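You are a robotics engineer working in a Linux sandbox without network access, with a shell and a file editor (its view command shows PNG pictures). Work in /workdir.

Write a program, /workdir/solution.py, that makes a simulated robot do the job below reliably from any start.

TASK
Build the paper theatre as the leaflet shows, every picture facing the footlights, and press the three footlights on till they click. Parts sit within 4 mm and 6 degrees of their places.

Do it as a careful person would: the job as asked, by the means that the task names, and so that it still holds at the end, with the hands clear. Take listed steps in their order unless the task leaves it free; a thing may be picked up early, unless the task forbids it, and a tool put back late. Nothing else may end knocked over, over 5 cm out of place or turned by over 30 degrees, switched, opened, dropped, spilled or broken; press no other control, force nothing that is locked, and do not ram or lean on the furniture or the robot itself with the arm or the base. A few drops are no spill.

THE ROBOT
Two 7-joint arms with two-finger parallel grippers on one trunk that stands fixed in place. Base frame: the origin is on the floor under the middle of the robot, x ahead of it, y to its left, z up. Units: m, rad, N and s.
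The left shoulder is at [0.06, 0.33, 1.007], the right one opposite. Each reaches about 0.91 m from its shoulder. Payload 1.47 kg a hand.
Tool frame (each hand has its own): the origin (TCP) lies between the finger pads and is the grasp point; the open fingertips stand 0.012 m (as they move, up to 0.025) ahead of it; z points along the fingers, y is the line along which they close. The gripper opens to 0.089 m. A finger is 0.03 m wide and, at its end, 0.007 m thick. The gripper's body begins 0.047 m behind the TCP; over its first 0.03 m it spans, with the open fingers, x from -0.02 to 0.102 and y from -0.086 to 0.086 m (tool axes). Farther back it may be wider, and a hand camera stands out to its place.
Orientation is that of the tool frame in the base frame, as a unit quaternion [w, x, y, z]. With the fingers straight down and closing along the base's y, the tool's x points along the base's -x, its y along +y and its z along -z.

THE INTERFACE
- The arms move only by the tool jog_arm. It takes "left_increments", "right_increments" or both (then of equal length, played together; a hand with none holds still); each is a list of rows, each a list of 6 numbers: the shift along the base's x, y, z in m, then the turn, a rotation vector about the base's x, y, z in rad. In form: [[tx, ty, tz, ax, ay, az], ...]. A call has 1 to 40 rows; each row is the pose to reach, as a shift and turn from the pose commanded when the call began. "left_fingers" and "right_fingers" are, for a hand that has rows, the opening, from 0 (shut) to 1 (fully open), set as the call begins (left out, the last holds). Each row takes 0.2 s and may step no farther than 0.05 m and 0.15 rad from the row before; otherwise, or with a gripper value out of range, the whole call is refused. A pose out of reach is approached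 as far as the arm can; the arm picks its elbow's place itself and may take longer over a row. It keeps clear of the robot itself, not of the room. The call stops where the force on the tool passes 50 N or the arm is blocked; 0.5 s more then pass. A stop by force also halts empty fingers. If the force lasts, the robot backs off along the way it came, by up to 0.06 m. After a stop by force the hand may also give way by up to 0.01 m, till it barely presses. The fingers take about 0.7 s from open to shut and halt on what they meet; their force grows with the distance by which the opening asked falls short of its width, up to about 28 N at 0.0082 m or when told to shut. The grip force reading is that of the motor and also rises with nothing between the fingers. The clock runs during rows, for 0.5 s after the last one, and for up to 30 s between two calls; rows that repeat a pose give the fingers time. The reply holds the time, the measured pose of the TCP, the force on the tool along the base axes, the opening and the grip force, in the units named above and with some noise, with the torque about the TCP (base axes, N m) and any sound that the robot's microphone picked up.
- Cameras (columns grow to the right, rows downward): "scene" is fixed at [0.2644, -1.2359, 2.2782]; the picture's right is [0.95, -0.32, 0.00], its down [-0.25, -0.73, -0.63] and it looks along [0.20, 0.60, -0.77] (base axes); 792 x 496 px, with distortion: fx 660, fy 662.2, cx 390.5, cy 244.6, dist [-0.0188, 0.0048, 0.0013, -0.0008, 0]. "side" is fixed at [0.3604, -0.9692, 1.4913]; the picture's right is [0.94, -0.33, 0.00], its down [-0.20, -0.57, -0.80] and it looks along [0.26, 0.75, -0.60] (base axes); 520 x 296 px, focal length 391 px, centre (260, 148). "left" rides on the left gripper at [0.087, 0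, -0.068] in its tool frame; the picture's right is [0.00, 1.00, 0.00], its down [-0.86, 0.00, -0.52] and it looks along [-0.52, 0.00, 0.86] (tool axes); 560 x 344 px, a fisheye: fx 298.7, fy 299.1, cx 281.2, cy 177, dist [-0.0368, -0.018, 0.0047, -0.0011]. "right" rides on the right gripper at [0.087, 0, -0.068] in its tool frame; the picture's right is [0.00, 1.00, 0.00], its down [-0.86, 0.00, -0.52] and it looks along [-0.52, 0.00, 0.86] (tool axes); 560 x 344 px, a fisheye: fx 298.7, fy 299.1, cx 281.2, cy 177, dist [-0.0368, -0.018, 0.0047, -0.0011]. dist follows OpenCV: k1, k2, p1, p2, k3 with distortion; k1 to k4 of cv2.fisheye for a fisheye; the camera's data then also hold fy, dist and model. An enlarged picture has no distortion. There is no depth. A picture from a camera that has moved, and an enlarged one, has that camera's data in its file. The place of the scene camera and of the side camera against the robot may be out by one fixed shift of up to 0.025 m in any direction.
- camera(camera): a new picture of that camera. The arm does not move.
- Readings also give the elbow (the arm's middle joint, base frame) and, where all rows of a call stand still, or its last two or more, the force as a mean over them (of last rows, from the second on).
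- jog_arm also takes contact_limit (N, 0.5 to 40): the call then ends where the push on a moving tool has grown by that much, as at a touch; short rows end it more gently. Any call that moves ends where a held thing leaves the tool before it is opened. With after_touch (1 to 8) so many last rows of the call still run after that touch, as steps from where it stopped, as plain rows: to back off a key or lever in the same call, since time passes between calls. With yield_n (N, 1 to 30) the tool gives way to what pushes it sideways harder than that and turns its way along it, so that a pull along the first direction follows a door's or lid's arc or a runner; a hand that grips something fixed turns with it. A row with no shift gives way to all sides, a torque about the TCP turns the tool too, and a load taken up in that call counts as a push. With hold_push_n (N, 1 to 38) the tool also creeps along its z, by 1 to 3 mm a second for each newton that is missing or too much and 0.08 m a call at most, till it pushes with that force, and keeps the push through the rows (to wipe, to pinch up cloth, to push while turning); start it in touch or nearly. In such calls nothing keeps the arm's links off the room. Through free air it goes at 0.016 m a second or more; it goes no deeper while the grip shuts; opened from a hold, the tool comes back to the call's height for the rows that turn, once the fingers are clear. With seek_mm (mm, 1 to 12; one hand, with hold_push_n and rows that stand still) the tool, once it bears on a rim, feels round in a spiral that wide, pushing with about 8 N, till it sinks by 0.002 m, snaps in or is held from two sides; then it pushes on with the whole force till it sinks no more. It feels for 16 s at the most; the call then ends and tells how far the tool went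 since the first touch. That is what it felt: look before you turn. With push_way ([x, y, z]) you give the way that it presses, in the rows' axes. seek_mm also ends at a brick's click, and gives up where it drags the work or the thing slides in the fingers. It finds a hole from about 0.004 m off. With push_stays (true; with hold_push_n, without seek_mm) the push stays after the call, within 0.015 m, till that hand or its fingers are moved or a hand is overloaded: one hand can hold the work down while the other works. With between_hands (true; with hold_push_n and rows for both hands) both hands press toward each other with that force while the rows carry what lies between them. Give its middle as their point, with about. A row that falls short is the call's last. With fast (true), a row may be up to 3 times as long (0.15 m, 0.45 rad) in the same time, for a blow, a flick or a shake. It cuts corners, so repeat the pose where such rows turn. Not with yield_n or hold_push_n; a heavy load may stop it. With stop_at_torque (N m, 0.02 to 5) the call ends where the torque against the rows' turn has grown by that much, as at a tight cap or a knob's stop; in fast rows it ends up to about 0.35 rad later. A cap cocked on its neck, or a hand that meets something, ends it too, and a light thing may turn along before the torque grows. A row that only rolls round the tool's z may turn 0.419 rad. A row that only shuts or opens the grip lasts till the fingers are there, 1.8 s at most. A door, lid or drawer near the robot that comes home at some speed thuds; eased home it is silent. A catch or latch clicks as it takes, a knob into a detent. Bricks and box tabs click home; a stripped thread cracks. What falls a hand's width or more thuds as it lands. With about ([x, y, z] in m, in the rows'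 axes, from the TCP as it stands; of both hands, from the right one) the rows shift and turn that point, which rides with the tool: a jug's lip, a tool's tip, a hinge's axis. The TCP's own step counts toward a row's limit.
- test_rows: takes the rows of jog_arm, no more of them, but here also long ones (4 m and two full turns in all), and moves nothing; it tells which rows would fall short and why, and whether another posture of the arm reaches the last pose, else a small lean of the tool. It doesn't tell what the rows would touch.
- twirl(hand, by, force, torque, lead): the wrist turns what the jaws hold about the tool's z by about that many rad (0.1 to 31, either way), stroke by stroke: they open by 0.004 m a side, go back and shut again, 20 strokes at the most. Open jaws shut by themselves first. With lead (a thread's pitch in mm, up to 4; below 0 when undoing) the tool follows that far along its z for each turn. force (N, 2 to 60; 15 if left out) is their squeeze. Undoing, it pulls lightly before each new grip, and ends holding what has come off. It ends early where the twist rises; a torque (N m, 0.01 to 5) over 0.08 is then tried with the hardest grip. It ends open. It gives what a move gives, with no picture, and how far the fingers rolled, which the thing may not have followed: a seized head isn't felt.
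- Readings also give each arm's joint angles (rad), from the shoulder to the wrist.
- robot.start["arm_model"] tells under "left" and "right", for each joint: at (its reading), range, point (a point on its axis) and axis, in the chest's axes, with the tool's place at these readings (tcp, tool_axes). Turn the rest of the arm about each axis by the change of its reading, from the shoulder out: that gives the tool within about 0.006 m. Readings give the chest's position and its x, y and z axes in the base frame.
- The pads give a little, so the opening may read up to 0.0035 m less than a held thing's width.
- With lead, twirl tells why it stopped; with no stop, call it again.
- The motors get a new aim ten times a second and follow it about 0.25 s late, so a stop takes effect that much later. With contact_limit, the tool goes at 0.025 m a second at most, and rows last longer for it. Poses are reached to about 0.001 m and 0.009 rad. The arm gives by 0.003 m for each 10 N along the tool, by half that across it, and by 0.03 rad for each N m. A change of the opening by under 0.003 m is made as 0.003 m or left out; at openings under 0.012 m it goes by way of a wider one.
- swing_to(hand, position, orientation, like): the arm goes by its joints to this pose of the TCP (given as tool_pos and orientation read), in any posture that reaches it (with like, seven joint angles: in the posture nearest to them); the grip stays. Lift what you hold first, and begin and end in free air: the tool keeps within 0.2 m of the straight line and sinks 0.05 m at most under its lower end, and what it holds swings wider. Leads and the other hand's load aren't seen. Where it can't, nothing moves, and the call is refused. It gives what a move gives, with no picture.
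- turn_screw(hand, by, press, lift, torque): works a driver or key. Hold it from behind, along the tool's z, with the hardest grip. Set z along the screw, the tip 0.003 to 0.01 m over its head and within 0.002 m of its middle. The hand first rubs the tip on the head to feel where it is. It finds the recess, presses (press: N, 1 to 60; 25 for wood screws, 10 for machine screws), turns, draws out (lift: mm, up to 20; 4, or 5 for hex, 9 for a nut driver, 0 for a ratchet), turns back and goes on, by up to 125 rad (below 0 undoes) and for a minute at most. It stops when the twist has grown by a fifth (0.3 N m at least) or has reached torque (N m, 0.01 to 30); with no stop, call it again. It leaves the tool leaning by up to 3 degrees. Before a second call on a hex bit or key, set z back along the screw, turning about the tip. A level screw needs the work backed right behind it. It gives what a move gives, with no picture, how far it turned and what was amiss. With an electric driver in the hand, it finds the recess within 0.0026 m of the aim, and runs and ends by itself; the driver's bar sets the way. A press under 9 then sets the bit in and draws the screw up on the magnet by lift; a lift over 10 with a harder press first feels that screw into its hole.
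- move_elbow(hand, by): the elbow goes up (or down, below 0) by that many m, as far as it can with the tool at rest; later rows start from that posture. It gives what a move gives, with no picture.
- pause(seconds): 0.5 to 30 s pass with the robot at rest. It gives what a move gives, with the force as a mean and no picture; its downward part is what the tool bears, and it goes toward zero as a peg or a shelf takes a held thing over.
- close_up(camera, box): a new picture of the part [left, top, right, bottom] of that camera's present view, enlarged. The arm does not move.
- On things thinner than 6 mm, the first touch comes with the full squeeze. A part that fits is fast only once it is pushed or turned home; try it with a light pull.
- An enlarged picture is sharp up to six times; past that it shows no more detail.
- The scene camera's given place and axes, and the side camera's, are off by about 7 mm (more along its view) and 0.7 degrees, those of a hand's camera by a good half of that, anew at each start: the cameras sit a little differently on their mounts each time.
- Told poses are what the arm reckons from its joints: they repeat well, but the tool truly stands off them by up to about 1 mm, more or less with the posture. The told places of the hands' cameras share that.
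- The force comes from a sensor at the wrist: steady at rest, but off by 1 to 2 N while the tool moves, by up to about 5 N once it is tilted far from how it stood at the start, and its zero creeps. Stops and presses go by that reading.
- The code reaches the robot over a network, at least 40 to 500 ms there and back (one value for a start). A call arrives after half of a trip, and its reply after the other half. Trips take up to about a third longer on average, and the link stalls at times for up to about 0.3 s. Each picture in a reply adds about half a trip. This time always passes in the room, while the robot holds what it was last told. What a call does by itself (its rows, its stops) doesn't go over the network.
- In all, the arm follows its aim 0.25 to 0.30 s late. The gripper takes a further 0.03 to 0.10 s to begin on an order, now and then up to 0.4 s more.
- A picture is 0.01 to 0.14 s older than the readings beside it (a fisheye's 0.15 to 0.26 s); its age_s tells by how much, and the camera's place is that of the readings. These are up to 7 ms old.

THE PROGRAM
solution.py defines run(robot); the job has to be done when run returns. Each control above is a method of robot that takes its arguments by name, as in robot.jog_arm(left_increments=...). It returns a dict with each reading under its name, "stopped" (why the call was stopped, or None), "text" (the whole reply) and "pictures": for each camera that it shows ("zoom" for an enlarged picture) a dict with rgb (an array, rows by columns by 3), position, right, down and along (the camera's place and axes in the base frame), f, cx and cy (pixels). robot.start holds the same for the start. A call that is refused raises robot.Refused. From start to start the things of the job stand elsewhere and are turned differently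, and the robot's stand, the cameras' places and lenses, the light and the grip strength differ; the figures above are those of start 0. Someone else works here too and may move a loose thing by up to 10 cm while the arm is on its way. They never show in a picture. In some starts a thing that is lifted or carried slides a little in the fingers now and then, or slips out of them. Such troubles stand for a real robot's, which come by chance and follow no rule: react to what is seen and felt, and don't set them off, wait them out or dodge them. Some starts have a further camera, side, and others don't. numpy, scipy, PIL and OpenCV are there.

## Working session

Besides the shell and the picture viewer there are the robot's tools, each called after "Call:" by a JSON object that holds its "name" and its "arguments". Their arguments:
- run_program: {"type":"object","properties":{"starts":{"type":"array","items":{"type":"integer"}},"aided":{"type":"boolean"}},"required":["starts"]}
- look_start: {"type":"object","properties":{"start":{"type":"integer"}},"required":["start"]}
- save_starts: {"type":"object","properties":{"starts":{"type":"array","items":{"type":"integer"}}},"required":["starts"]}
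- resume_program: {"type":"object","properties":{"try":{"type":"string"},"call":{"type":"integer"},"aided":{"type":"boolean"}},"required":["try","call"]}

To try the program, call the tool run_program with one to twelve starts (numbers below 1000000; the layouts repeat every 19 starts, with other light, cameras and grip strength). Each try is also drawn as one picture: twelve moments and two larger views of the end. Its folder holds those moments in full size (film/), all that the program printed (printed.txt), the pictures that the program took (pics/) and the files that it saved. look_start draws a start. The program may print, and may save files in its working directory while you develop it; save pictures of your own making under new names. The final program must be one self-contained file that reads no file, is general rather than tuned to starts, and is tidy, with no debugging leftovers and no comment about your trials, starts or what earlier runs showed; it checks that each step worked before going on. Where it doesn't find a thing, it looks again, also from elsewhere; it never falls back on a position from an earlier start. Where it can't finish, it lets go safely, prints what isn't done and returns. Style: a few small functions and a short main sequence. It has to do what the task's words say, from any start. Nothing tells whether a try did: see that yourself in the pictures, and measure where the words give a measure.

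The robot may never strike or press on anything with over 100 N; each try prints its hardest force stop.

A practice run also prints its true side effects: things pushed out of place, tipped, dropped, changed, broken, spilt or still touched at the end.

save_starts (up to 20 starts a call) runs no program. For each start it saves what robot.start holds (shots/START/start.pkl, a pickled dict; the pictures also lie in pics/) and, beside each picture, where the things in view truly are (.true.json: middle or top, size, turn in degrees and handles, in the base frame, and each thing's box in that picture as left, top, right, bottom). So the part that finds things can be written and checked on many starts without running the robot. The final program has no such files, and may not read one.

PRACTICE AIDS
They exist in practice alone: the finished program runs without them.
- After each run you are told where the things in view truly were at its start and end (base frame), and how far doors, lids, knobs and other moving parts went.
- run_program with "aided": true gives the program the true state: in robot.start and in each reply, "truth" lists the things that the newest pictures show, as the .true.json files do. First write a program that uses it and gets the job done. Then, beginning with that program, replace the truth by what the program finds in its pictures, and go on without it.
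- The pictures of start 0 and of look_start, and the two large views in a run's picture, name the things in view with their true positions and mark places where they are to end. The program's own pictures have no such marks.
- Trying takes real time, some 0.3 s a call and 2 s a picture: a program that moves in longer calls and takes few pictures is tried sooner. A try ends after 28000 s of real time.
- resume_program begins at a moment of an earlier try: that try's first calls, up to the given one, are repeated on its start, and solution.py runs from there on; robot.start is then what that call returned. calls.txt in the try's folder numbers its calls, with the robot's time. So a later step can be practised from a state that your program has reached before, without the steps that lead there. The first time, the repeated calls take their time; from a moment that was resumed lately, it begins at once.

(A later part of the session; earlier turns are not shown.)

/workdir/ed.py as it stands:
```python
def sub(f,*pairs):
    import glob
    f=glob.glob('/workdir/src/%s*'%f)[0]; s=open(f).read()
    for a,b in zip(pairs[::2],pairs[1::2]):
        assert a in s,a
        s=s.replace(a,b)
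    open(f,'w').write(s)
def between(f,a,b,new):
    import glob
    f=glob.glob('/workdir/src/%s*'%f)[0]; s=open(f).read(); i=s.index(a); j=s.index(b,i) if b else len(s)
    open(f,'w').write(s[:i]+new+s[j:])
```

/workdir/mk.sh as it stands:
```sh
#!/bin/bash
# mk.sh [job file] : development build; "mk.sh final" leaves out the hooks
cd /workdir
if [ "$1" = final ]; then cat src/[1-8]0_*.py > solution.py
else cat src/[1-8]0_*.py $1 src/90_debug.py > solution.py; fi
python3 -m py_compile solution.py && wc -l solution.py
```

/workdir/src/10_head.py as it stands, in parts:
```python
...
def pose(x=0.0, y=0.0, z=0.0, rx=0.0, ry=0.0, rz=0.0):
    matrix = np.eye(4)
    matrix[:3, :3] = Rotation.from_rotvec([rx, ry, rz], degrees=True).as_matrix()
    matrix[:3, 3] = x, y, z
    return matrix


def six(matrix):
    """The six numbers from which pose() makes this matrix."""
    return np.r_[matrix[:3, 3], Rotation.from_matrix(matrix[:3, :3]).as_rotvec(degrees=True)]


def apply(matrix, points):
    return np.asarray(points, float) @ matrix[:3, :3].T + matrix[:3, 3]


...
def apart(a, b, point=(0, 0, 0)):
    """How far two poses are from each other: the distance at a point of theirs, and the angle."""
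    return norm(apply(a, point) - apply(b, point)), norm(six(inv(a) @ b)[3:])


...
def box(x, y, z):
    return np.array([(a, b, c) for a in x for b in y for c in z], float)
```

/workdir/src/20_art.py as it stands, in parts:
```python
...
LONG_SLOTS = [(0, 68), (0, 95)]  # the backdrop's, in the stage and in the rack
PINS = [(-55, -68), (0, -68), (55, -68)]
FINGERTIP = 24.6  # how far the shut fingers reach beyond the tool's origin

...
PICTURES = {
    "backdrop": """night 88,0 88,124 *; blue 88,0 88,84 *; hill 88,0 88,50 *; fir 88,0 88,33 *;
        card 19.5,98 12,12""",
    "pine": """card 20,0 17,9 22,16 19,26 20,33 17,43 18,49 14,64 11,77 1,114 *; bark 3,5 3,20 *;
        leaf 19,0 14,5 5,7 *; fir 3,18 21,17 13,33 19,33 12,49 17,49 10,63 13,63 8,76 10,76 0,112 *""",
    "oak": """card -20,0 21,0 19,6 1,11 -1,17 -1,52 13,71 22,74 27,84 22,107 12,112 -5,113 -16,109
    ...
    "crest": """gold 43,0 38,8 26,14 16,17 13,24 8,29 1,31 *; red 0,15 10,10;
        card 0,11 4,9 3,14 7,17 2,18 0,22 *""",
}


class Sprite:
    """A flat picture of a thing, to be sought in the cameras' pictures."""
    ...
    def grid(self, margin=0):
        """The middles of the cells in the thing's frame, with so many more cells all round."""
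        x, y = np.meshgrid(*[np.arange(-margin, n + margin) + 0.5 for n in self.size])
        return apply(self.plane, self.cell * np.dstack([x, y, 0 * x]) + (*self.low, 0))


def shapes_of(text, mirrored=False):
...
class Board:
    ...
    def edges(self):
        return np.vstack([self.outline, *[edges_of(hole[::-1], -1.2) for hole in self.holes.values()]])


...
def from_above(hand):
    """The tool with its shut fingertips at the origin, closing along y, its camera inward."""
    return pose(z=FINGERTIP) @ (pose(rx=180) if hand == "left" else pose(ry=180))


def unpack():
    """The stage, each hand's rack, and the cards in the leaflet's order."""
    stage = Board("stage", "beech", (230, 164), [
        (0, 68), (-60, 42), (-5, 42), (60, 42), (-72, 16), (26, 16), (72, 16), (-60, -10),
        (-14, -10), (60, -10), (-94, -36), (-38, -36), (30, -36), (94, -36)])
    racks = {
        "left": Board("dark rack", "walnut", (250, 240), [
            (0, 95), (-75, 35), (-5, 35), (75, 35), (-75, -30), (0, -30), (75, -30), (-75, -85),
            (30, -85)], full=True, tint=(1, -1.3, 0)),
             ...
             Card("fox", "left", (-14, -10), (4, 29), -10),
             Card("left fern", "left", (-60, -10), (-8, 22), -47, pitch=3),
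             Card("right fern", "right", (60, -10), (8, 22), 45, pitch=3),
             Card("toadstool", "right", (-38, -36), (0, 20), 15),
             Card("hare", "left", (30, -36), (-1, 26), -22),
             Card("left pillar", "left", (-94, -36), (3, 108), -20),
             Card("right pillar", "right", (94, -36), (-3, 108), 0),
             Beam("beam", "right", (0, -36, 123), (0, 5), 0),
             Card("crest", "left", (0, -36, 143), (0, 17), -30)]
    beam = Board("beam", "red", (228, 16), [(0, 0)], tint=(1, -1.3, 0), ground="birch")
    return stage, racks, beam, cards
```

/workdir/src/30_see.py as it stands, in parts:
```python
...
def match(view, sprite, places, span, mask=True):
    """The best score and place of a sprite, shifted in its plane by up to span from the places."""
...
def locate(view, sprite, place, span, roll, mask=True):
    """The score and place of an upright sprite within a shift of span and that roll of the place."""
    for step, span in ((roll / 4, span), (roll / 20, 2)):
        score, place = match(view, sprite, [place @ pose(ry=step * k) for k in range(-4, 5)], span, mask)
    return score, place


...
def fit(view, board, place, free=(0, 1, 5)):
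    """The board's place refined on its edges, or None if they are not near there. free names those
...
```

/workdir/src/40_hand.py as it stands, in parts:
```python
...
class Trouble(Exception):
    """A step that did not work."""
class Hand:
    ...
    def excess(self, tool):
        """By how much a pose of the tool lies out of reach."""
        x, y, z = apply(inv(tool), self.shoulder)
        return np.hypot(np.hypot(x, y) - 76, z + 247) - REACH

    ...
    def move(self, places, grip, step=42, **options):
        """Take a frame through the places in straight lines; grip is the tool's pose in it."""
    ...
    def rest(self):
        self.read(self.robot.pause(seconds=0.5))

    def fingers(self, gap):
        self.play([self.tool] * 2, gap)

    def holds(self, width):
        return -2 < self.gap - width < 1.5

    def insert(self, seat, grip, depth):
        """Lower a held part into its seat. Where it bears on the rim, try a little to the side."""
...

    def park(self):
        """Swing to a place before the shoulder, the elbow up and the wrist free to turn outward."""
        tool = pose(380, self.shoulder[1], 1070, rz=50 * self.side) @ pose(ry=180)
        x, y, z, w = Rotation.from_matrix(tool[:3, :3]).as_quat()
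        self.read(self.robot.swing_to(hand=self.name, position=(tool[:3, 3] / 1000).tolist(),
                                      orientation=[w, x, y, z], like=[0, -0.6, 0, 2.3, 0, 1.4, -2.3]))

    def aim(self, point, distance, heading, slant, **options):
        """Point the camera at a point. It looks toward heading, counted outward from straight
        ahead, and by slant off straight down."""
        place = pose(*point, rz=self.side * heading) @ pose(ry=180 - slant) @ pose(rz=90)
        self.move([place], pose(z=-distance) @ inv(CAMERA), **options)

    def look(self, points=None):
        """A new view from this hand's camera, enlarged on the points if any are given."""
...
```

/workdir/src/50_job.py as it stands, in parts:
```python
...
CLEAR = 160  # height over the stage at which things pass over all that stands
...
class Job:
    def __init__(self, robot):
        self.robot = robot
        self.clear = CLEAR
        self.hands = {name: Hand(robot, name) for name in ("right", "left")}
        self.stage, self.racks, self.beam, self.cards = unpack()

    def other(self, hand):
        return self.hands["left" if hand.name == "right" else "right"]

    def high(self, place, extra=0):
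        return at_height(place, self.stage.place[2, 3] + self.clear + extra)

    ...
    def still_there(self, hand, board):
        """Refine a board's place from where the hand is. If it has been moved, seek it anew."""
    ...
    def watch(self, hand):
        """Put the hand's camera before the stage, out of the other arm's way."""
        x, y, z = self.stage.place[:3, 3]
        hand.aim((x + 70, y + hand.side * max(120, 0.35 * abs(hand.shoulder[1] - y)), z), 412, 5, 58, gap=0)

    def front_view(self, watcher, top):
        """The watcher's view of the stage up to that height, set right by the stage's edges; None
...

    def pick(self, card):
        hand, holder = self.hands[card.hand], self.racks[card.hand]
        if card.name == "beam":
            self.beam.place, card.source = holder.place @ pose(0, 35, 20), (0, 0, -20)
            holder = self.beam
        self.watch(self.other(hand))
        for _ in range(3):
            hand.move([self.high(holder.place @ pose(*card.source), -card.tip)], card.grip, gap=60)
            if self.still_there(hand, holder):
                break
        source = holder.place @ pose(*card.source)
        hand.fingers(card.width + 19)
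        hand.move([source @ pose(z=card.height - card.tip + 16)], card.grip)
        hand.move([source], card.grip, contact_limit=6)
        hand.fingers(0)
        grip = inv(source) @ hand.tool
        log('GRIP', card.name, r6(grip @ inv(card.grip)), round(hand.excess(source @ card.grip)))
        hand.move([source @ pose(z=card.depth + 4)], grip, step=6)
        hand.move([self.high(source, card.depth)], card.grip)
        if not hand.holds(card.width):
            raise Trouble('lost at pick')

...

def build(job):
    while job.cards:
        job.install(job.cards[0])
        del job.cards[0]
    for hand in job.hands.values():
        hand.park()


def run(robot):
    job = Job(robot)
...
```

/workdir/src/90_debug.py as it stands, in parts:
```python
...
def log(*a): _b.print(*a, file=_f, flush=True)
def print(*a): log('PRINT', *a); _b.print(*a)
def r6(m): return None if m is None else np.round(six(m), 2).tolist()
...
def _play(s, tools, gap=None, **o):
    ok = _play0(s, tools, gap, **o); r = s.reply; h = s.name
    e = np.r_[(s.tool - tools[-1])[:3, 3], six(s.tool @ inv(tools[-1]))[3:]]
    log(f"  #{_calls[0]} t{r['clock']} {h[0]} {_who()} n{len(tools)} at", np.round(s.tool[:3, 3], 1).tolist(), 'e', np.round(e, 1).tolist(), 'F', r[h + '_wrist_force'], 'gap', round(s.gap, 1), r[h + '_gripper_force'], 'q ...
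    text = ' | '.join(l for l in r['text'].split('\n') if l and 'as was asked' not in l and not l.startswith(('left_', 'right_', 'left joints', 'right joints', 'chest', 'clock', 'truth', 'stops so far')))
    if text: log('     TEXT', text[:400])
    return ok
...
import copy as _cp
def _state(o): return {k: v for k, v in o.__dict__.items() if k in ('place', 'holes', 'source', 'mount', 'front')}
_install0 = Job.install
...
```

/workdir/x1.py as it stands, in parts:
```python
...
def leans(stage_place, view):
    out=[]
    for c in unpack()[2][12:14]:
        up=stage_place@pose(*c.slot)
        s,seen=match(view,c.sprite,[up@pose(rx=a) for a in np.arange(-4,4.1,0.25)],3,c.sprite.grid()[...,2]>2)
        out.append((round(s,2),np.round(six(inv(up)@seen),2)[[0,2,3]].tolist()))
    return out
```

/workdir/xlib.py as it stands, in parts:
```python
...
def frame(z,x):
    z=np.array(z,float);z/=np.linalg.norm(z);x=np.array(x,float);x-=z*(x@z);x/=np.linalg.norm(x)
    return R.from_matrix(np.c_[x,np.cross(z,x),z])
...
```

```bash
cd /workdir && python3 - <<'E'
from ed import *
sub('20','''def unpack():''','''class Footlight:
    """It is held by the fingers' lower corners, from the front, so that the hand stays clear of the
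    beam and its camera looks straight down on it."""
    hand, width, height, tip = "right", 15, 21, 7
    grip = pose(z=tip, rz=-90) @ pose(ry=52) @ pose(-10.5, 0, -4) @ from_above(hand)
    sprite = Sprite(shapes_of(PICTURES["footlight"]), 0.3, pose(z=10), weights=(0, 1, 0))

    def __init__(self, name, x):
        self.name, self.source, self.slot = name, (x, -88), (x, -68)


def unpack():''',
'''0,22 *""",
}''','''0,22 *""",
    "footlight": "birch 0,0 10,10; gold 0,0 7.5,7.5; white 0,0.3 5.7,5.7",
}''','PINS = [(-55, -68), (0, -68), (55, -68)]\n','',
'''(0, 17), -30)]''','''(0, 17), -30),
             Footlight("left footlight", -55),
             Footlight("middle footlight", 0),
             Footlight("right footlight", 55)]''')
sub('40','tool = pose(380, self.shoulder[1], 1070, rz=50 * self.side)','tool = pose(360, 450 * self.side, 1070, rz=70 * self.side)',
'''    def park(self):''','''    def settle(self, seat, grip):
        """Bring a part that is in its seat exactly over it, so that it does not lean."""
        for _ in range(4):
            x, y, z = (inv(seat) @ self.tool @ inv(grip))[:3, 3]
            if abs(y) < 0.5:
                return
            self.move([seat @ pose(x, 0, z)], grip)

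    def park(self):''')
between('50','    def pick(self','def build','''    def grasp(self, part, place, room=19):
        """Shut the fingers on a part at this place. Gives the tool's pose in the part's frame."""
        hand = self.hands[part.hand]
        hand.fingers(part.width + room)
        hand.move([place @ pose(z=part.height - part.tip + 16)], part.grip)
        hand.move([place], part.grip, contact_limit=6)
        hand.fingers(0)
        log('GRIP', part.name, r6(inv(place) @ hand.tool @ inv(part.grip)), round(hand.excess(place @ part.grip)))
        if not hand.holds(part.width):
            raise Trouble('missed')
        return inv(place) @ hand.tool

    def pick(self, card):
        hand, holder = self.hands[card.hand], self.racks[card.hand]
        if card.name == "beam":
            self.beam.place, card.source = holder.place @ pose(0, 35, 20), (0, 0, -20)
            holder = self.beam
        self.watch(self.other(hand))
        for _ in range(3):
            hand.move([self.high(holder.place @ pose(*card.source), -card.tip)], card.grip, gap=60)
            if self.still_there(hand, holder):
                break
        source = holder.place @ pose(*card.source)
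        grip = self.grasp(card, source)
        hand.move([source @ pose(z=card.depth + 4)], grip, step=6)
        hand.move([self.high(source, card.depth)], card.grip)
        if not hand.holds(card.width):
            raise Trouble('lost at pick')

    def put(self, card):
        hand, stage = self.hands[card.hand], self.stage
        watcher = self.other(hand)
        seat = pose(*card.slot) @ card.tilt
        hover = seat @ pose(0, -6, card.depth + 14)
        top = hover[2, 3] + card.height + 12
        grip = card.grip
        hand.move([self.high(stage.place @ hover, card.depth)], grip)
        for _ in range(3):
            hand.move([stage.place @ hover], grip)
            hand.rest()
            if not hand.holds(card.width):
                raise Trouble('lost on the way')
            place = fit(hand.look(apply(stage.place, stage.edges()[:, :3])), stage, stage.place)
            log('OWN', card.name, r6(place))
            if place is not None and apart(place, stage.place)[0] < 5:
                stage.place = place
            view = self.front_view(watcher, top)
            if view is None:
                raise Trouble('stage moved')
            local = apply(inv(grip), card.sprite.grid())
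            mask = (np.abs(local[..., 0]) > 22) | (local[..., 2] > FINGERTIP + 6)
            score, seen = locate(view, card.sprite, hand.tool @ inv(grip), 11, 12, mask)
            log('HELD', card.name, round(score, 2), r6(card.grip @ inv(hand.tool) @ seen))
            if score > 0.45:
                grip = inv(seen) @ hand.tool
            if hand.insert(stage.place @ seat @ self.sway(card) @ pose(z=card.drop), grip, card.depth - card.drop):
                break
        else:
            raise Trouble('not in')
        hand.settle(stage.place @ seat, grip)
        hand.fingers(card.width + 6)
        if card.drop > 9:
            tip = stage.place @ pose(*card.slot) @ pose(8, 3, 61, rx=15)
            hand.move([tip], from_above(hand.name), step=3)
            hand.move([tip @ pose(z=30)], from_above(hand.name))
        place = hand.tool @ inv(grip)
        hand.move([place @ pose(z=card.height - card.tip + 14)], grip, step=12)
        self.clear = max(CLEAR, seat[2, 3] + card.height + 17)
        aside = stage.place @ pose(-170 * hand.side, 0)
        hand.move([self.high(place @ pose(y=-6), -card.tip), self.high(aside, -card.tip)], grip)
        upright = stage.place @ pose(*card.slot)
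        view = self.front_view(watcher, top)
        if view is None:
            raise Trouble('stage moved')
        mask = card.sprite.grid()[..., 2] > 1
        score, seen = locate(view, card.sprite, upright, 16, 8, mask)
        log('SEATED', card.name, round(score, 2), r6(inv(upright) @ seen))
        if "pillar" in card.name:
            _, seen = match(view, card.sprite, [upright @ pose(rx=k / 4) for k in range(-12, 13)], 3, mask)
            self.leans.append(six(inv(upright) @ seen)[3])
            log('LEAN', self.leans)
        stage.holes.pop(card.slot, None)

    def sway(self, card):
        """How far the seat of the beam or of the crest is off, since the pillars may lean."""
        if card.name == "beam":
            left, right = (-2.3 * lean * (abs(lean) > 1.2) for lean in self.leans)
            return pose(y=(left + right) / 2, rz=np.degrees((right - left) / 188))
        if card.name == "crest":
            top = self.stage.place @ pose(*card.slot)
            seen = fit(self.hands[card.hand].look(apply(top, self.beam.corners)), self.beam, top)
            if seen is not None:
                return inv(top) @ seen
        return pose()

    # footlights

    def see_light(self, light, place, span):
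        hand = self.hands[light.hand]
        view = hand.look(apply(place, box((-span - 12, span + 12), (-span - 12, span + 12), (0, 20))))
        return match(view, light.sprite, [place], span)

    def mount_light(self, light):
        hand, stage = self.hands[light.hand], self.stage
        source = self.racks[hand.name].place @ pose(*light.source)
        if light.slot[0] < 0:
            for each in self.hands.values():
                each.park()
            hand.move([self.high(source)], light.grip)
        hand.move([source @ pose(z=45)], light.grip, gap=60)
        score, source = self.see_light(light, source, 20)
        if score < 0.6:
            raise Trouble('no footlight')
        grip = self.grasp(light, source)
        corner = stage.place @ pose((inv(stage.place) @ source)[0, 3], -70, 14)
        hand.move([source @ pose(z=25), corner, stage.place @ pose(*light.slot, 14)], grip)
        hand.rest()
        place = fit(hand.look(apply(stage.place, stage.corners)), stage, stage.place)
        if place is None:
            raise Trouble('stage moved')
        stage.place = place
        seat = stage.place @ pose(*light.slot)
        score, seen = self.see_light(light, hand.tool @ inv(grip), 7)
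        log('HELD', light.name, round(score, 2), r6(grip @ inv(hand.tool) @ seen))
        if score < 0.6:
            raise Trouble('footlight tilted')
        grip = inv(seen) @ hand.tool
        hand.move([seat @ pose(z=9), seat @ pose(z=-9), seat], grip, step=2.5, contact_limit=28)
        if "snap" not in hand.reply["text"]:
            raise Trouble('no click')
        hand.fingers(light.width + 8)
        hand.move([seat @ pose(0, -2, 26)], grip, step=10)
        score, seen = self.see_light(light, seat, 7)
        log('SEATED', light.name, round(score, 2), r6(inv(seat) @ seen))
        hand.move([corner @ pose(z=12)], grip)

    def install(self, card):
        if type(card) is Footlight:
            return self.mount_light(card)
        self.pick(card)
        self.put(card)

    def finish(self):
        hand, stage = self.hands["right"], self.stage
        hand.move([self.high(hand.tool, 40)], pose())
        hand.park()
        top = stage.place @ pose(0, -36, 143)
        hand.aim(top[:3, 3], 250, 90, 0, gap=89)
        hand.rest()
        view = hand.look(apply(top, self.beam.corners * (1.05, 8, 1)))
        stage.place = fit(view, stage, stage.place)
        top = stage.place @ pose(0, -36, 143)
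        log('PORTAL', r6(inv(top) @ fit(view, self.beam, top)))
        hand.park()


''')
sub('50','''    for hand in job.hands.values():
        hand.park()


def run''','''    job.finish()


def run''','self.clear = CLEAR\n        self.hands','self.clear, self.leans = CLEAR, []\n        self.hands')
sub('90',"'mount', 'front')","'mount', 'front', 'clear', 'leans')","'q7', round(r[h + '_joint angles'][6], 1)","'q', np.round(r[h + '_joint angles'], 1).tolist()")
E
cat > tab.py <<'E'
import sys,glob,re
# only what is unusual; -a shows all
A='-a' in sys.argv; args=[a for a in sys.argv[1:] if a!='-a']
for d in sorted(glob.glob('/workdir/runs/%03d_*'%int(args[0]))):
    s=d.split('start')[-1]
    if len(args)>1 and s not in args[1:]: continue
    print('\n--- %s (L%d)'%(s,int(s)%19),end=''); part='setup'; shown=None; ins=0
    def out(t):
        global shown
        if shown!=part: print('\n  %s:'%part,end=''); shown=part
        print(' '+t,end='')
    for l in open(d+'/log.txt'):
        k=l.split(' ')[0]; m=re.search(r'\[.*\]',l); x=eval(m[0]) if m and k in('OWN','HELD','IN','SEATED','GRIP','PORTAL') else None
        if k=='=====': part=l[6:-1]; ins=0
        elif k=='OWN' and not x: out('own None')
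        elif k in('HELD','SEATED'):
            sc=float(l.split(' [')[0].split()[-1]); lim=3 if k=='HELD' else 1.6
            if A or sc<0.56 or max(map(abs,x[:3]))>lim or abs(x[4])>lim: out('%s %.2f %.1f,%.1f,%.1f r%.1f'%(k[0],sc,*x[:3],x[4]))
        elif k=='GRIP' and max(map(abs,x[:3]))>2: out('GRIP %.1f,%.1f,%.1f'%tuple(x[:3]))
        elif k=='IN':
            ins+=1
            if A or ins>2 or ins==2 and x[2]>2: out('IN %.1f,%.1f,%.1f'%tuple(x[:3]))
        elif k=='PORTAL': out('PORTAL %.1f,%.1f r%.1f'%(x[0],x[1],x[5]) if x else 'PORTAL None')
        elif k=='LEAN' and (A or max(abs(float(a)) for a in re.findall(r'-?\d+\.\d+(?:e-\d+)?',l))>1.1): out('LEAN '+' '.join('%.2f'%float(a) for a in re.findall(r'-?\d+\.\d+(?:e-\d+)?',l)))
        elif k in('PRINT','NOTE'): out('! '+l[len(k)+1:-1][:150])
        elif k=='real': out(l.strip())
        elif 'match' in l and 'find' in l and 'guesses' in l and part!='setup': out('FIND')
        elif 'TEXT' in l and re.search('left the tool|passed its|thud|other arm|crack',l): out('<'+l.strip()[5:110]+'>')
print()
E
./mk.sh
```

```text
952 solution.py
```

Call:
{"name": "run_program", "arguments": {"starts": [19,20,21,23,24,25,29,32]}}

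```text
start 19: the program ran to its end; ended at 406 s after 140 calls; force stops 0; side effects: none; picture: runs/024_start19/film.png
truly, at the start (base frame, m): theatre stage middle [0.693, -0.146, 0.758], turned 90.0 degrees; night sky backdrop middle [0.779, 0.136, 0.814], turned -90.0 degrees; pine cut-out middle [0.72, 0.21, 0.81], turned -90.0 degrees; pine cut-out middle [0.783, -0.497, 0.81], turned -80.0 degrees; cottage cut-out middle [0.635, -0.37, 0.782], turned -80.0 degrees; left oak cut-out middle [0.774, -0.43, 0.809], turned -80.0 degrees; right oak cut-out middle [0.72, 0.063, 0.809], turned -90.0 degrees; deer cut-out middle [0.656, 0.135, 0.785], turned -90.0 degrees; fern cut-out middle [0.655, 0.21, 0.77], turned -90.0 degrees; fern cut-out middle [0.658, -0.508, 0.77], turned -80.0 degrees; fox cut-out middle [0.656, 0.06, 0.774], turned -90.0 degrees; toadstool cut-out middle [0.647, -0.439, 0.769], turned -80.0 degrees; hare cut-out middle [0.6, 0.209, 0.773], turned -90.0 degrees; left curtain pillar middle [0.719, 0.133, 0.819], turned -90.0 degrees; right curtain pillar middle [0.76, -0.346, 0.819], turned -80.0 degrees; star crest middle [0.601, 0.104, 0.768], turned -90.0 degrees
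truly, at the end (base frame, m): theatre stage middle [0.586, -0.159, 0.758], turned -90.0 degrees; night sky backdrop middle [0.654, -0.159, 0.825], turned -90.0 degrees; pine cut-out middle [0.708, 0.208, 0.81], turned -90.0 degrees; pine cut-out middle [0.751, -0.499, 0.81], turned -81.0 degrees; cottage cut-out middle [0.6, -0.371, 0.782], turned -81.0 degrees; left oak cut-out middle [0.74, -0.433, 0.809], turned -81.0 degrees; right oak cut-out middle [0.709, 0.061, 0.809], turned -90.0 degrees; deer cut-out middle [0.643, 0.134, 0.785], turned -90.0 degrees; fern cut-out middle [0.643, 0.208, 0.77], turned -90.0 degrees; fern cut-out middle [0.622, -0.51, 0.77], turned -81.0 degrees; fox cut-out middle [0.643, 0.058, 0.774], turned -90.0 degrees; toadstool cut-out middle [0.611, -0.441, 0.769], turned -81.0 degrees; hare cut-out middle [0.588, 0.208, 0.773], turned -90.0 degrees; left curtain pillar middle [0.707, 0.131, 0.819], turned -90.0 degrees; right curtain pillar middle [0.727, -0.349, 0.819], turned -81.0 degrees; star crest middle [0.588, 0.103, 0.768], turned -90.0 degrees
<run_path>.Trouble: stopped in row 5 (right hand): the held thing left the tool; the commanded pose is now the measured one

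start 20: the program ran to its end; ended at 99 s after 43 calls; force stops 0; side effects: none; picture: runs/024_start20/film.png
truly, at the start (base frame, m): theatre stage middle [0.665, -0.128, 0.758], turned 88.0 degrees; night sky backdrop middle [0.768, 0.135, 0.814], turned -90.0 degrees; pine cut-out middle [0.71, 0.21, 0.81], turned -90.0 degrees; pine cut-out middle [0.788, -0.469, 0.81], turned -83.0 degrees; cottage cut-out middle [0.645, -0.336, 0.782], turned -83.0 degrees; left oak cut-out middle [0.781, -0.401, 0.809], turned -83.0 degrees; right oak cut-out middle [0.708, 0.063, 0.809], turned -90.0 degrees; deer cut-out middle [0.645, 0.136, 0.785], turned -90.0 degrees; fern cut-out middle [0.645, 0.21, 0.77], turned -90.0 degrees; fern cut-out middle [0.663, -0.475, 0.77], turned -83.0 degrees; fox cut-out middle [0.645, 0.06, 0.774], turned -90.0 degrees; toadstool cut-out middle [0.654, -0.405, 0.769], turned -83.0 degrees; hare cut-out middle [0.59, 0.21, 0.773], turned -90.0 degrees; left curtain pillar middle [0.708, 0.133, 0.819], turned -90.0 degrees; right curtain pillar middle [0.771, -0.317, 0.819], turned -83.0 degrees; star crest middle [0.59, 0.105, 0.768], turned -90.0 degrees
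truly, at the end (base frame, m): theatre stage middle [0.665, -0.128, 0.758], turned 88.0 degrees; night sky backdrop middle [0.768, 0.135, 0.814], turned -90.0 degrees; pine cut-out middle [0.71, 0.21, 0.81], turned -90.0 degrees; pine cut-out middle [0.788, -0.469, 0.81], turned -83.0 degrees; cottage cut-out middle [0.645, -0.336, 0.782], turned -83.0 degrees; left oak cut-out middle [0.781, -0.401, 0.809], turned -83.0 degrees; right oak cut-out middle [0.708, 0.063, 0.809], turned -90.0 degrees; deer cut-out middle [0.645, 0.136, 0.785], turned -90.0 degrees; fern cut-out middle [0.645, 0.21, 0.77], turned -90.0 degrees; fern cut-out middle [0.663, -0.475, 0.77], turned -83.0 degrees; fox cut-out middle [0.645, 0.06, 0.774], turned -90.0 degrees; toadstool cut-out middle [0.654, -0.405, 0.769], turned -83.0 degrees; hare cut-out middle [0.59, 0.21, 0.773], turned -90.0 degrees; left curtain pillar middle [0.708, 0.133, 0.819], turned -90.0 degrees; right curtain pillar middle [0.771, -0.317, 0.819], turned -83.0 degrees; star crest middle [0.59, 0.105, 0.768], turned -90.0 degrees
<run_path>.Trouble: the stage was not found

start 21: the program ran to its end; ended at 827 s after 463 calls; force stops 0; side effects: none; picture: runs/024_start21/film.png
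truly, at the start (base frame, m): theatre stage middle [0.644, -0.194, 0.758], turned -13.0 degrees; night sky backdrop middle [0.718, 0.085, 0.814], turned -90.0 degrees; pine cut-out middle [0.66, 0.16, 0.81], turned -90.0 degrees; pine cut-out middle [0.723, -0.571, 0.81], turned -91.0 degrees; cottage cut-out middle [0.602, -0.418, 0.782], turned -91.0 degrees; left oak cut-out middle [0.727, -0.503, 0.809], turned -91.0 degrees; right oak cut-out middle [0.658, 0.013, 0.809], turned -90.0 degrees; deer cut-out middle [0.595, 0.086, 0.785], turned -90.0 degrees; fern cut-out middle [0.595, 0.16, 0.77], turned -90.0 degrees; fern cut-out middle [0.599, -0.557, 0.77], turned -91.0 degrees; fox cut-out middle [0.595, 0.01, 0.774], turned -90.0 degrees; toadstool cut-out middle [0.6, -0.488, 0.769], turned -91.0 degrees; hare cut-out middle [0.54, 0.16, 0.773], turned -90.0 degrees; left curtain pillar middle [0.658, 0.083, 0.819], turned -90.0 degrees; right curtain pillar middle [0.729, -0.418, 0.819], turned -91.0 degrees; star crest middle [0.54, 0.055, 0.768], turned -90.0 degrees
truly, at the end (base frame, m): theatre stage middle [0.547, -0.195, 0.758], turned -86.0 degrees; night sky backdrop middle [0.615, -0.19, 0.825], turned -86.0 degrees; pine cut-out middle [0.585, -0.132, 0.821], turned -86.0 degrees; pine cut-out middle [0.593, -0.252, 0.821], turned -86.0 degrees; cottage cut-out middle [0.589, -0.187, 0.793], turned -86.0 degrees; left oak cut-out middle [0.559, -0.124, 0.82], turned -86.0 degrees; right oak cut-out middle [0.568, -0.263, 0.82], turned -86.0 degrees; deer cut-out middle [0.565, -0.218, 0.796], turned -86.0 degrees; fern cut-out middle [0.533, -0.135, 0.781], turned -86.0 degrees; fern cut-out middle [0.541, -0.255, 0.781], turned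 -86.0 degrees; fox cut-out middle [0.536, -0.182, 0.785], turned -86.0 degrees; toadstool cut-out middle [0.509, -0.159, 0.78], turned -86.0 degrees; hare cut-out middle [0.513, -0.227, 0.784], turned -86.0 degrees; left curtain pillar middle [0.506, -0.11, 0.83], turned -86.0 degrees; right curtain pillar middle [0.517, -0.283, 0.83], turned -86.0 degrees; star crest middle [0.511, -0.196, 0.923], turned -86.0 degrees

start 23: the program ran to its end; ended at 490 s after 265 calls; force stops 0; side effects: none; picture: runs/024_start23/film.png
truly, at the start (base frame, m): theatre stage middle [0.71, -0.186, 0.758], turned -85.0 degrees; night sky backdrop middle [0.768, 0.085, 0.814], turned -90.0 degrees; pine cut-out middle [0.71, 0.16, 0.81], turned -90.0 degrees; pine cut-out middle [0.783, -0.554, 0.81], turned -87.0 degrees; cottage cut-out middle [0.651, -0.41, 0.782], turned -87.0 degrees; left oak cut-out middle [0.782, -0.486, 0.809], turned -87.0 degrees; right oak cut-out middle [0.708, 0.013, 0.809], turned -90.0 degrees; deer cut-out middle [0.645, 0.086, 0.785], turned -90.0 degrees; fern cut-out middle [0.645, 0.16, 0.77], turned -90.0 degrees; fern cut-out middle [0.658, -0.55, 0.77], turned -87.0 degrees; fox cut-out middle [0.645, 0.01, 0.774], turned -90.0 degrees; toadstool cut-out middle [0.655, -0.48, 0.769], turned -87.0 degrees; hare cut-out middle [0.59, 0.16, 0.773], turned -90.0 degrees; left curtain pillar middle [0.708, 0.083, 0.819], turned -90.0 degrees; right curtain pillar middle [0.778, -0.401, 0.819], turned -87.0 degrees; star crest middle [0.59, 0.055, 0.768], turned -90.0 degrees
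truly, at the end (base frame, m): theatre stage middle [0.601, -0.196, 0.758], turned -88.0 degrees; night sky backdrop middle [0.669, -0.194, 0.825], turned -88.0 degrees; pine cut-out middle [0.641, -0.135, 0.821], turned -88.0 degrees; pine cut-out middle [0.644, -0.254, 0.821], turned -88.0 degrees; cottage cut-out middle [0.643, -0.189, 0.793], turned -88.0 degrees; left oak cut-out middle [0.615, -0.126, 0.82], turned -88.0 degrees; right oak cut-out middle [0.619, -0.265, 0.82], turned -88.0 degrees; deer cut-out middle [0.617, -0.221, 0.796], turned -88.0 degrees; fern cut-out middle [0.589, -0.136, 0.781], turned -88.0 degrees; fern cut-out middle [0.626, -0.398, 0.76], turned -86.0 degrees; fox cut-out middle [0.59, -0.182, 0.785], turned -88.0 degrees; toadstool cut-out middle [0.612, -0.481, 0.769], turned -88.0 degrees; hare cut-out middle [0.59, 0.16, 0.773], turned -90.0 degrees; left curtain pillar middle [0.707, 0.083, 0.819], turned -90.0 degrees; right curtain pillar middle [0.739, -0.404, 0.819], turned -88.0 degrees; star crest middle [0.59, 0.055, 0.768], turned -90.0 degrees
<run_path>.Trouble: stopped in row 7 (right hand): the held thing left the tool; the commanded pose is now the measured one

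start 24: the program ran to its end; ended at 240 s after 103 calls; force stops 0; side effects: none; picture: runs/024_start24/film.png
truly, at the start (base frame, m): theatre stage middle [0.652, -0.066, 0.758], turned -6.0 degrees; night sky backdrop middle [0.768, 0.185, 0.814], turned -90.0 degrees; pine cut-out middle [0.71, 0.26, 0.81], turned -90.0 degrees; pine cut-out middle [0.77, -0.445, 0.81], turned -90.0 degrees; cottage cut-out middle [0.645, -0.295, 0.782], turned -90.0 degrees; left oak cut-out middle [0.772, -0.377, 0.809], turned -90.0 degrees; right oak cut-out middle [0.708, 0.113, 0.809], turned -90.0 degrees; deer cut-out middle [0.645, 0.186, 0.785], turned -90.0 degrees; fern cut-out middle [0.645, 0.26, 0.77], turned -90.0 degrees; fern cut-out middle [0.645, -0.435, 0.77], turned -90.0 degrees; fox cut-out middle [0.645, 0.11, 0.774], turned -90.0 degrees; toadstool cut-out middle [0.645, -0.365, 0.769], turned -90.0 degrees; hare cut-out middle [0.59, 0.26, 0.773], turned -90.0 degrees; left curtain pillar middle [0.708, 0.183, 0.819], turned -90.0 degrees; right curtain pillar middle [0.772, -0.292, 0.819], turned -90.0 degrees; star crest middle [0.59, 0.155, 0.768], turned -90.0 degrees
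truly, at the end (base frame, m): theatre stage middle [0.585, -0.09, 0.758], turned -87.0 degrees; night sky backdrop middle [0.653, -0.086, 0.825], turned -87.0 degrees; pine cut-out middle [0.71, 0.26, 0.81], turned -90.0 degrees; pine cut-out middle [0.763, -0.445, 0.81], turned -90.0 degrees; cottage cut-out middle [0.638, -0.295, 0.782], turned -91.0 degrees; left oak cut-out middle [0.763, -0.377, 0.809], turned -90.0 degrees; right oak cut-out middle [0.708, 0.113, 0.809], turned -90.0 degrees; deer cut-out middle [0.645, 0.186, 0.785], turned -90.0 degrees; fern cut-out middle [0.645, 0.26, 0.77], turned -90.0 degrees; fern cut-out middle [0.638, -0.435, 0.77], turned -90.0 degrees; fox cut-out middle [0.645, 0.11, 0.774], turned -90.0 degrees; toadstool cut-out middle [0.638, -0.365, 0.769], turned -90.0 degrees; hare cut-out middle [0.59, 0.26, 0.773], turned -90.0 degrees; left curtain pillar middle [0.708, 0.183, 0.819], turned -90.0 degrees; right curtain pillar middle [0.763, -0.292, 0.819], turned -90.0 degrees; star crest middle [0.59, 0.155, 0.768], turned -90.0 degrees
<run_path>.Trouble: stopped in row 5 (right hand): the held thing left the tool; the commanded pose is now the measured one

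start 25: the program ran to its end; ended at 999 s after 485 calls; force stops 0; side effects: none; picture: runs/024_start25/film.png
truly, at the start (base frame, m): theatre stage middle [0.68, 0.003, 0.758], turned 164.0 degrees; night sky backdrop middle [0.772, 0.28, 0.814], turned -89.0 degrees; pine cut-out middle [0.713, 0.354, 0.81], turned -89.0 degrees; pine cut-out middle [0.771, -0.363, 0.81], turned -94.0 degrees; cottage cut-out middle [0.657, -0.205, 0.782], turned -94.0 degrees; left oak cut-out middle [0.778, -0.296, 0.809], turned -94.0 degrees; right oak cut-out middle [0.713, 0.206, 0.809], turned -89.0 degrees; deer cut-out middle [0.649, 0.279, 0.785], turned -89.0 degrees; fern cut-out middle [0.648, 0.353, 0.77], turned -89.0 degrees; fern cut-out middle [0.647, -0.344, 0.77], turned -94.0 degrees; fox cut-out middle [0.65, 0.203, 0.774], turned -89.0 degrees; toadstool cut-out middle [0.652, -0.275, 0.769], turned -94.0 degrees; hare cut-out middle [0.593, 0.352, 0.773], turned -89.0 degrees; left curtain pillar middle [0.712, 0.276, 0.819], turned -89.0 degrees; right curtain pillar middle [0.784, -0.211, 0.819], turned -94.0 degrees; star crest middle [0.594, 0.247, 0.768], turned -89.0 degrees
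truly, at the end (base frame, m): theatre stage middle [0.593, 0.002, 0.758], turned -93.0 degrees; night sky backdrop middle [0.661, -0.001, 0.825], turned -93.0 degrees; pine cut-out middle [0.638, 0.06, 0.821], turned -93.0 degrees; pine cut-out middle [0.632, -0.059, 0.821], turned -92.0 degrees; cottage cut-out middle [0.635, 0.005, 0.793], turned -93.0 degrees; left oak cut-out middle [0.612, 0.071, 0.82], turned -93.0 degrees; right oak cut-out middle [0.606, -0.068, 0.82], turned -93.0 degrees; deer cut-out middle [0.608, -0.024, 0.796], turned -93.0 degrees; fern cut-out middle [0.586, 0.063, 0.781], turned -93.0 degrees; fern cut-out middle [0.58, -0.057, 0.781], turned -93.0 degrees; fox cut-out middle [0.584, 0.016, 0.785], turned -93.0 degrees; toadstool cut-out middle [0.559, 0.042, 0.78], turned -92.0 degrees; hare cut-out middle [0.556, -0.026, 0.784], turned -93.0 degrees; left curtain pillar middle [0.561, 0.091, 0.83], turned -93.0 degrees; right curtain pillar middle [0.553, -0.082, 0.83], turned -93.0 degrees; star crest middle [0.557, 0.003, 0.923], turned -92.0 degrees

start 29: the program ran to its end; ended at 968 s after 487 calls; force stops 0; side effects: none; picture: runs/024_start29/film.png
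truly, at the start (base frame, m): theatre stage middle [0.619, -0.203, 0.758], turned -3.0 degrees; night sky backdrop middle [0.718, 0.085, 0.814], turned -90.0 degrees; pine cut-out middle [0.66, 0.16, 0.81], turned -90.0 degrees; pine cut-out middle [0.716, -0.574, 0.81], turned -99.0 degrees; cottage cut-out middle [0.614, -0.407, 0.782], turned -99.0 degrees; left oak cut-out middle [0.727, -0.507, 0.809], turned -99.0 degrees; right oak cut-out middle [0.658, 0.012, 0.809], turned -90.0 degrees; deer cut-out middle [0.595, 0.086, 0.785], turned -90.0 degrees; fern cut-out middle [0.595, 0.16, 0.77], turned -90.0 degrees; fern cut-out middle [0.594, -0.545, 0.77], turned -99.0 degrees; fox cut-out middle [0.595, 0.01, 0.774], turned -90.0 degrees; toadstool cut-out middle [0.604, -0.476, 0.769], turned -99.0 degrees; hare cut-out middle [0.54, 0.16, 0.773], turned -90.0 degrees; left curtain pillar middle [0.658, 0.083, 0.819], turned -90.0 degrees; right curtain pillar middle [0.74, -0.423, 0.819], turned -99.0 degrees; star crest middle [0.54, 0.055, 0.768], turned -90.0 degrees
truly, at the end (base frame, m): theatre stage middle [0.55, -0.192, 0.758], turned -87.0 degrees; night sky backdrop middle [0.618, -0.189, 0.825], turned -87.0 degrees; pine cut-out middle [0.589, -0.131, 0.821], turned -87.0 degrees; pine cut-out middle [0.594, -0.25, 0.821], turned -87.0 degrees; cottage cut-out middle [0.591, -0.186, 0.793], turned -87.0 degrees; left oak cut-out middle [0.562, -0.122, 0.82], turned -87.0 degrees; right oak cut-out middle [0.569, -0.261, 0.82], turned -87.0 degrees; deer cut-out middle [0.567, -0.217, 0.796], turned -87.0 degrees; fern cut-out middle [0.537, -0.133, 0.781], turned -87.0 degrees; fern cut-out middle [0.542, -0.253, 0.781], turned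 -87.0 degrees; fox cut-out middle [0.539, -0.179, 0.785], turned -87.0 degrees; toadstool cut-out middle [0.511, -0.157, 0.78], turned -87.0 degrees; hare cut-out middle [0.515, -0.224, 0.784], turned -87.0 degrees; left curtain pillar middle [0.509, -0.108, 0.83], turned -87.0 degrees; right curtain pillar middle [0.518, -0.28, 0.83], turned -87.0 degrees; star crest middle [0.514, -0.195, 0.923], turned -87.0 degrees

start 32: the program ran to its end; ended at 573 s after 266 calls; force stops 0; side effects: none; picture: runs/024_start32/film.png
truly, at the start (base frame, m): theatre stage middle [0.603, -0.222, 0.758], turned 9.0 degrees; night sky backdrop middle [0.718, 0.085, 0.814], turned -90.0 degrees; pine cut-out middle [0.66, 0.16, 0.81], turned -90.0 degrees; pine cut-out middle [0.731, -0.549, 0.81], turned -86.0 degrees; cottage cut-out middle [0.597, -0.408, 0.782], turned -86.0 degrees; left oak cut-out middle [0.728, -0.482, 0.809], turned -86.0 degrees; right oak cut-out middle [0.658, 0.013, 0.809], turned -90.0 degrees; deer cut-out middle [0.595, 0.086, 0.785], turned -90.0 degrees; fern cut-out middle [0.595, 0.16, 0.77], turned -90.0 degrees; fern cut-out middle [0.606, -0.547, 0.77], turned -86.0 degrees; fox cut-out middle [0.595, 0.01, 0.774], turned -90.0 degrees; toadstool cut-out middle [0.601, -0.478, 0.769], turned -86.0 degrees; hare cut-out middle [0.54, 0.16, 0.773], turned -90.0 degrees; left curtain pillar middle [0.658, 0.083, 0.819], turned -90.0 degrees; right curtain pillar middle [0.723, -0.397, 0.819], turned -86.0 degrees; star crest middle [0.54, 0.055, 0.768], turned -90.0 degrees
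truly, at the end (base frame, m): theatre stage middle [0.545, -0.191, 0.758], turned -89.0 degrees; night sky backdrop middle [0.613, -0.19, 0.825], turned -90.0 degrees; pine cut-out middle [0.586, -0.131, 0.821], turned -90.0 degrees; pine cut-out middle [0.59, -0.25, 0.821], turned -89.0 degrees; cottage cut-out middle [0.587, -0.186, 0.793], turned -89.0 degrees; left oak cut-out middle [0.56, -0.121, 0.82], turned -89.0 degrees; right oak cut-out middle [0.561, -0.261, 0.82], turned -89.0 degrees; deer cut-out middle [0.561, -0.216, 0.796], turned -89.0 degrees; fern cut-out middle [0.596, 0.159, 0.77], turned -90.0 degrees; fern cut-out middle [0.606, -0.547, 0.77], turned -86.0 degrees; fox cut-out middle [0.535, -0.177, 0.785], turned -89.0 degrees; toadstool cut-out middle [0.601, -0.478, 0.769], turned -86.0 degrees; hare cut-out middle [0.54, 0.16, 0.773], turned -90.0 degrees; left curtain pillar middle [0.658, 0.083, 0.819], turned -90.0 degrees; right curtain pillar middle [0.723, -0.397, 0.819], turned -86.0 degrees; star crest middle [0.54, 0.055, 0.768], turned -90.0 degrees
<run_path>.Trouble: lost at pick
```

```bash
cd /workdir; python3 tab.py 24
```

```text
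--- 19 (L0)
  cottage 131: <heard: thud | stopped in row 5 (right hand): the held thing left the tool; the commanded pose is now the > ! <run_path>.Trouble: stopped in row 5 (right hand): the held thing left the tool; the commanded pose is now the measured one real 618 cpu 27
--- 20 (L1)
  setup: ! <run_path>.Trouble: the stage was not found real 146 cpu 16
--- 21 (L2)
  right oak 183: H 0.42 1.0,-0.0,-1.0 r0.0 IN 0.1,0.5,11.4 IN 0.3,0.8,10.7 IN -0.4,1.3,1.2
  beam 368: H 0.53 0.5,0.0,-1.0 r0.0
  right footlight 442: PORTAL -0.8,-0.3 r-0.1 real 1363 cpu 42
--- 23 (L4)
  left pine 113: H 0.88 0.5,0.0,-6.5 r0.0
  deer 153: H 0.71 -2.7,-0.0,-3.4 r4.2
  right fern 255: <heard: thud | stopped in row 7 (right hand): the held thing left the tool; the commanded pose is now the > ! <run_path>.Trouble: stopped in row 7 (right hand): the held thing left the tool; the commanded pose is now the measured one real 791 cpu 30
--- 24 (L5)
  cottage 95: <stopped in row 5 (right hand): the held thing left the tool; the commanded pose is now the measured one> ! <run_path>.Trouble: stopped in row 5 (right hand): the held thing left the tool; the commanded pose is now the measured one real 391 cpu 21
--- 25 (L6)
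  right fern 281: IN 0.5,0.2,5.1 IN -0.5,2.3,8.4 IN 0.3,1.8,8.2 IN 0.5,-0.7,-0.3
  beam 389: own None H 0.43 1.0,0.0,-1.5 r0.0 IN -0.2,0.3,2.3 S 0.52 0.5,0.0,0.5 r0.0
  right footlight 464: PORTAL 1.0,-0.4 r0.1 real 1448 cpu 42
--- 29 (L10)
  right oak 183: H 0.53 -1.0,-0.0,-1.0 r0.0
  right fern 266: IN 0.9,0.3,6.7 IN 0.0,1.8,8.6 IN 0.2,1.6,8.5 IN -0.1,-0.5,0.4
  hare 316: IN 0.3,0.2,11.2 IN 0.1,0.7,11.0 IN -0.2,0.8,10.6 IN -0.2,-0.5,10.8 IN -0.1,-0.6,11.2 IN 1.8,0.2,12.8 IN 2.1,0.0,13.0 IN -1.2,0.1,0.7
  right footlight 466: PORTAL 1.1,-0.1 r-0.3 real 1426 cpu 41
--- 32 (L13)
  right pine 154: H 0.87 1.0,0.0,-4.5 r-0.0
  left oak 217: H 0.78 1.5,0.0,-3.5 r-0.6
  fox 237: H 0.68 0.8,-0.0,-5.0 r-4.2
  left fern 257: <heard: thud> ! <run_path>.Trouble: lost at pick real 908 cpu 32
```

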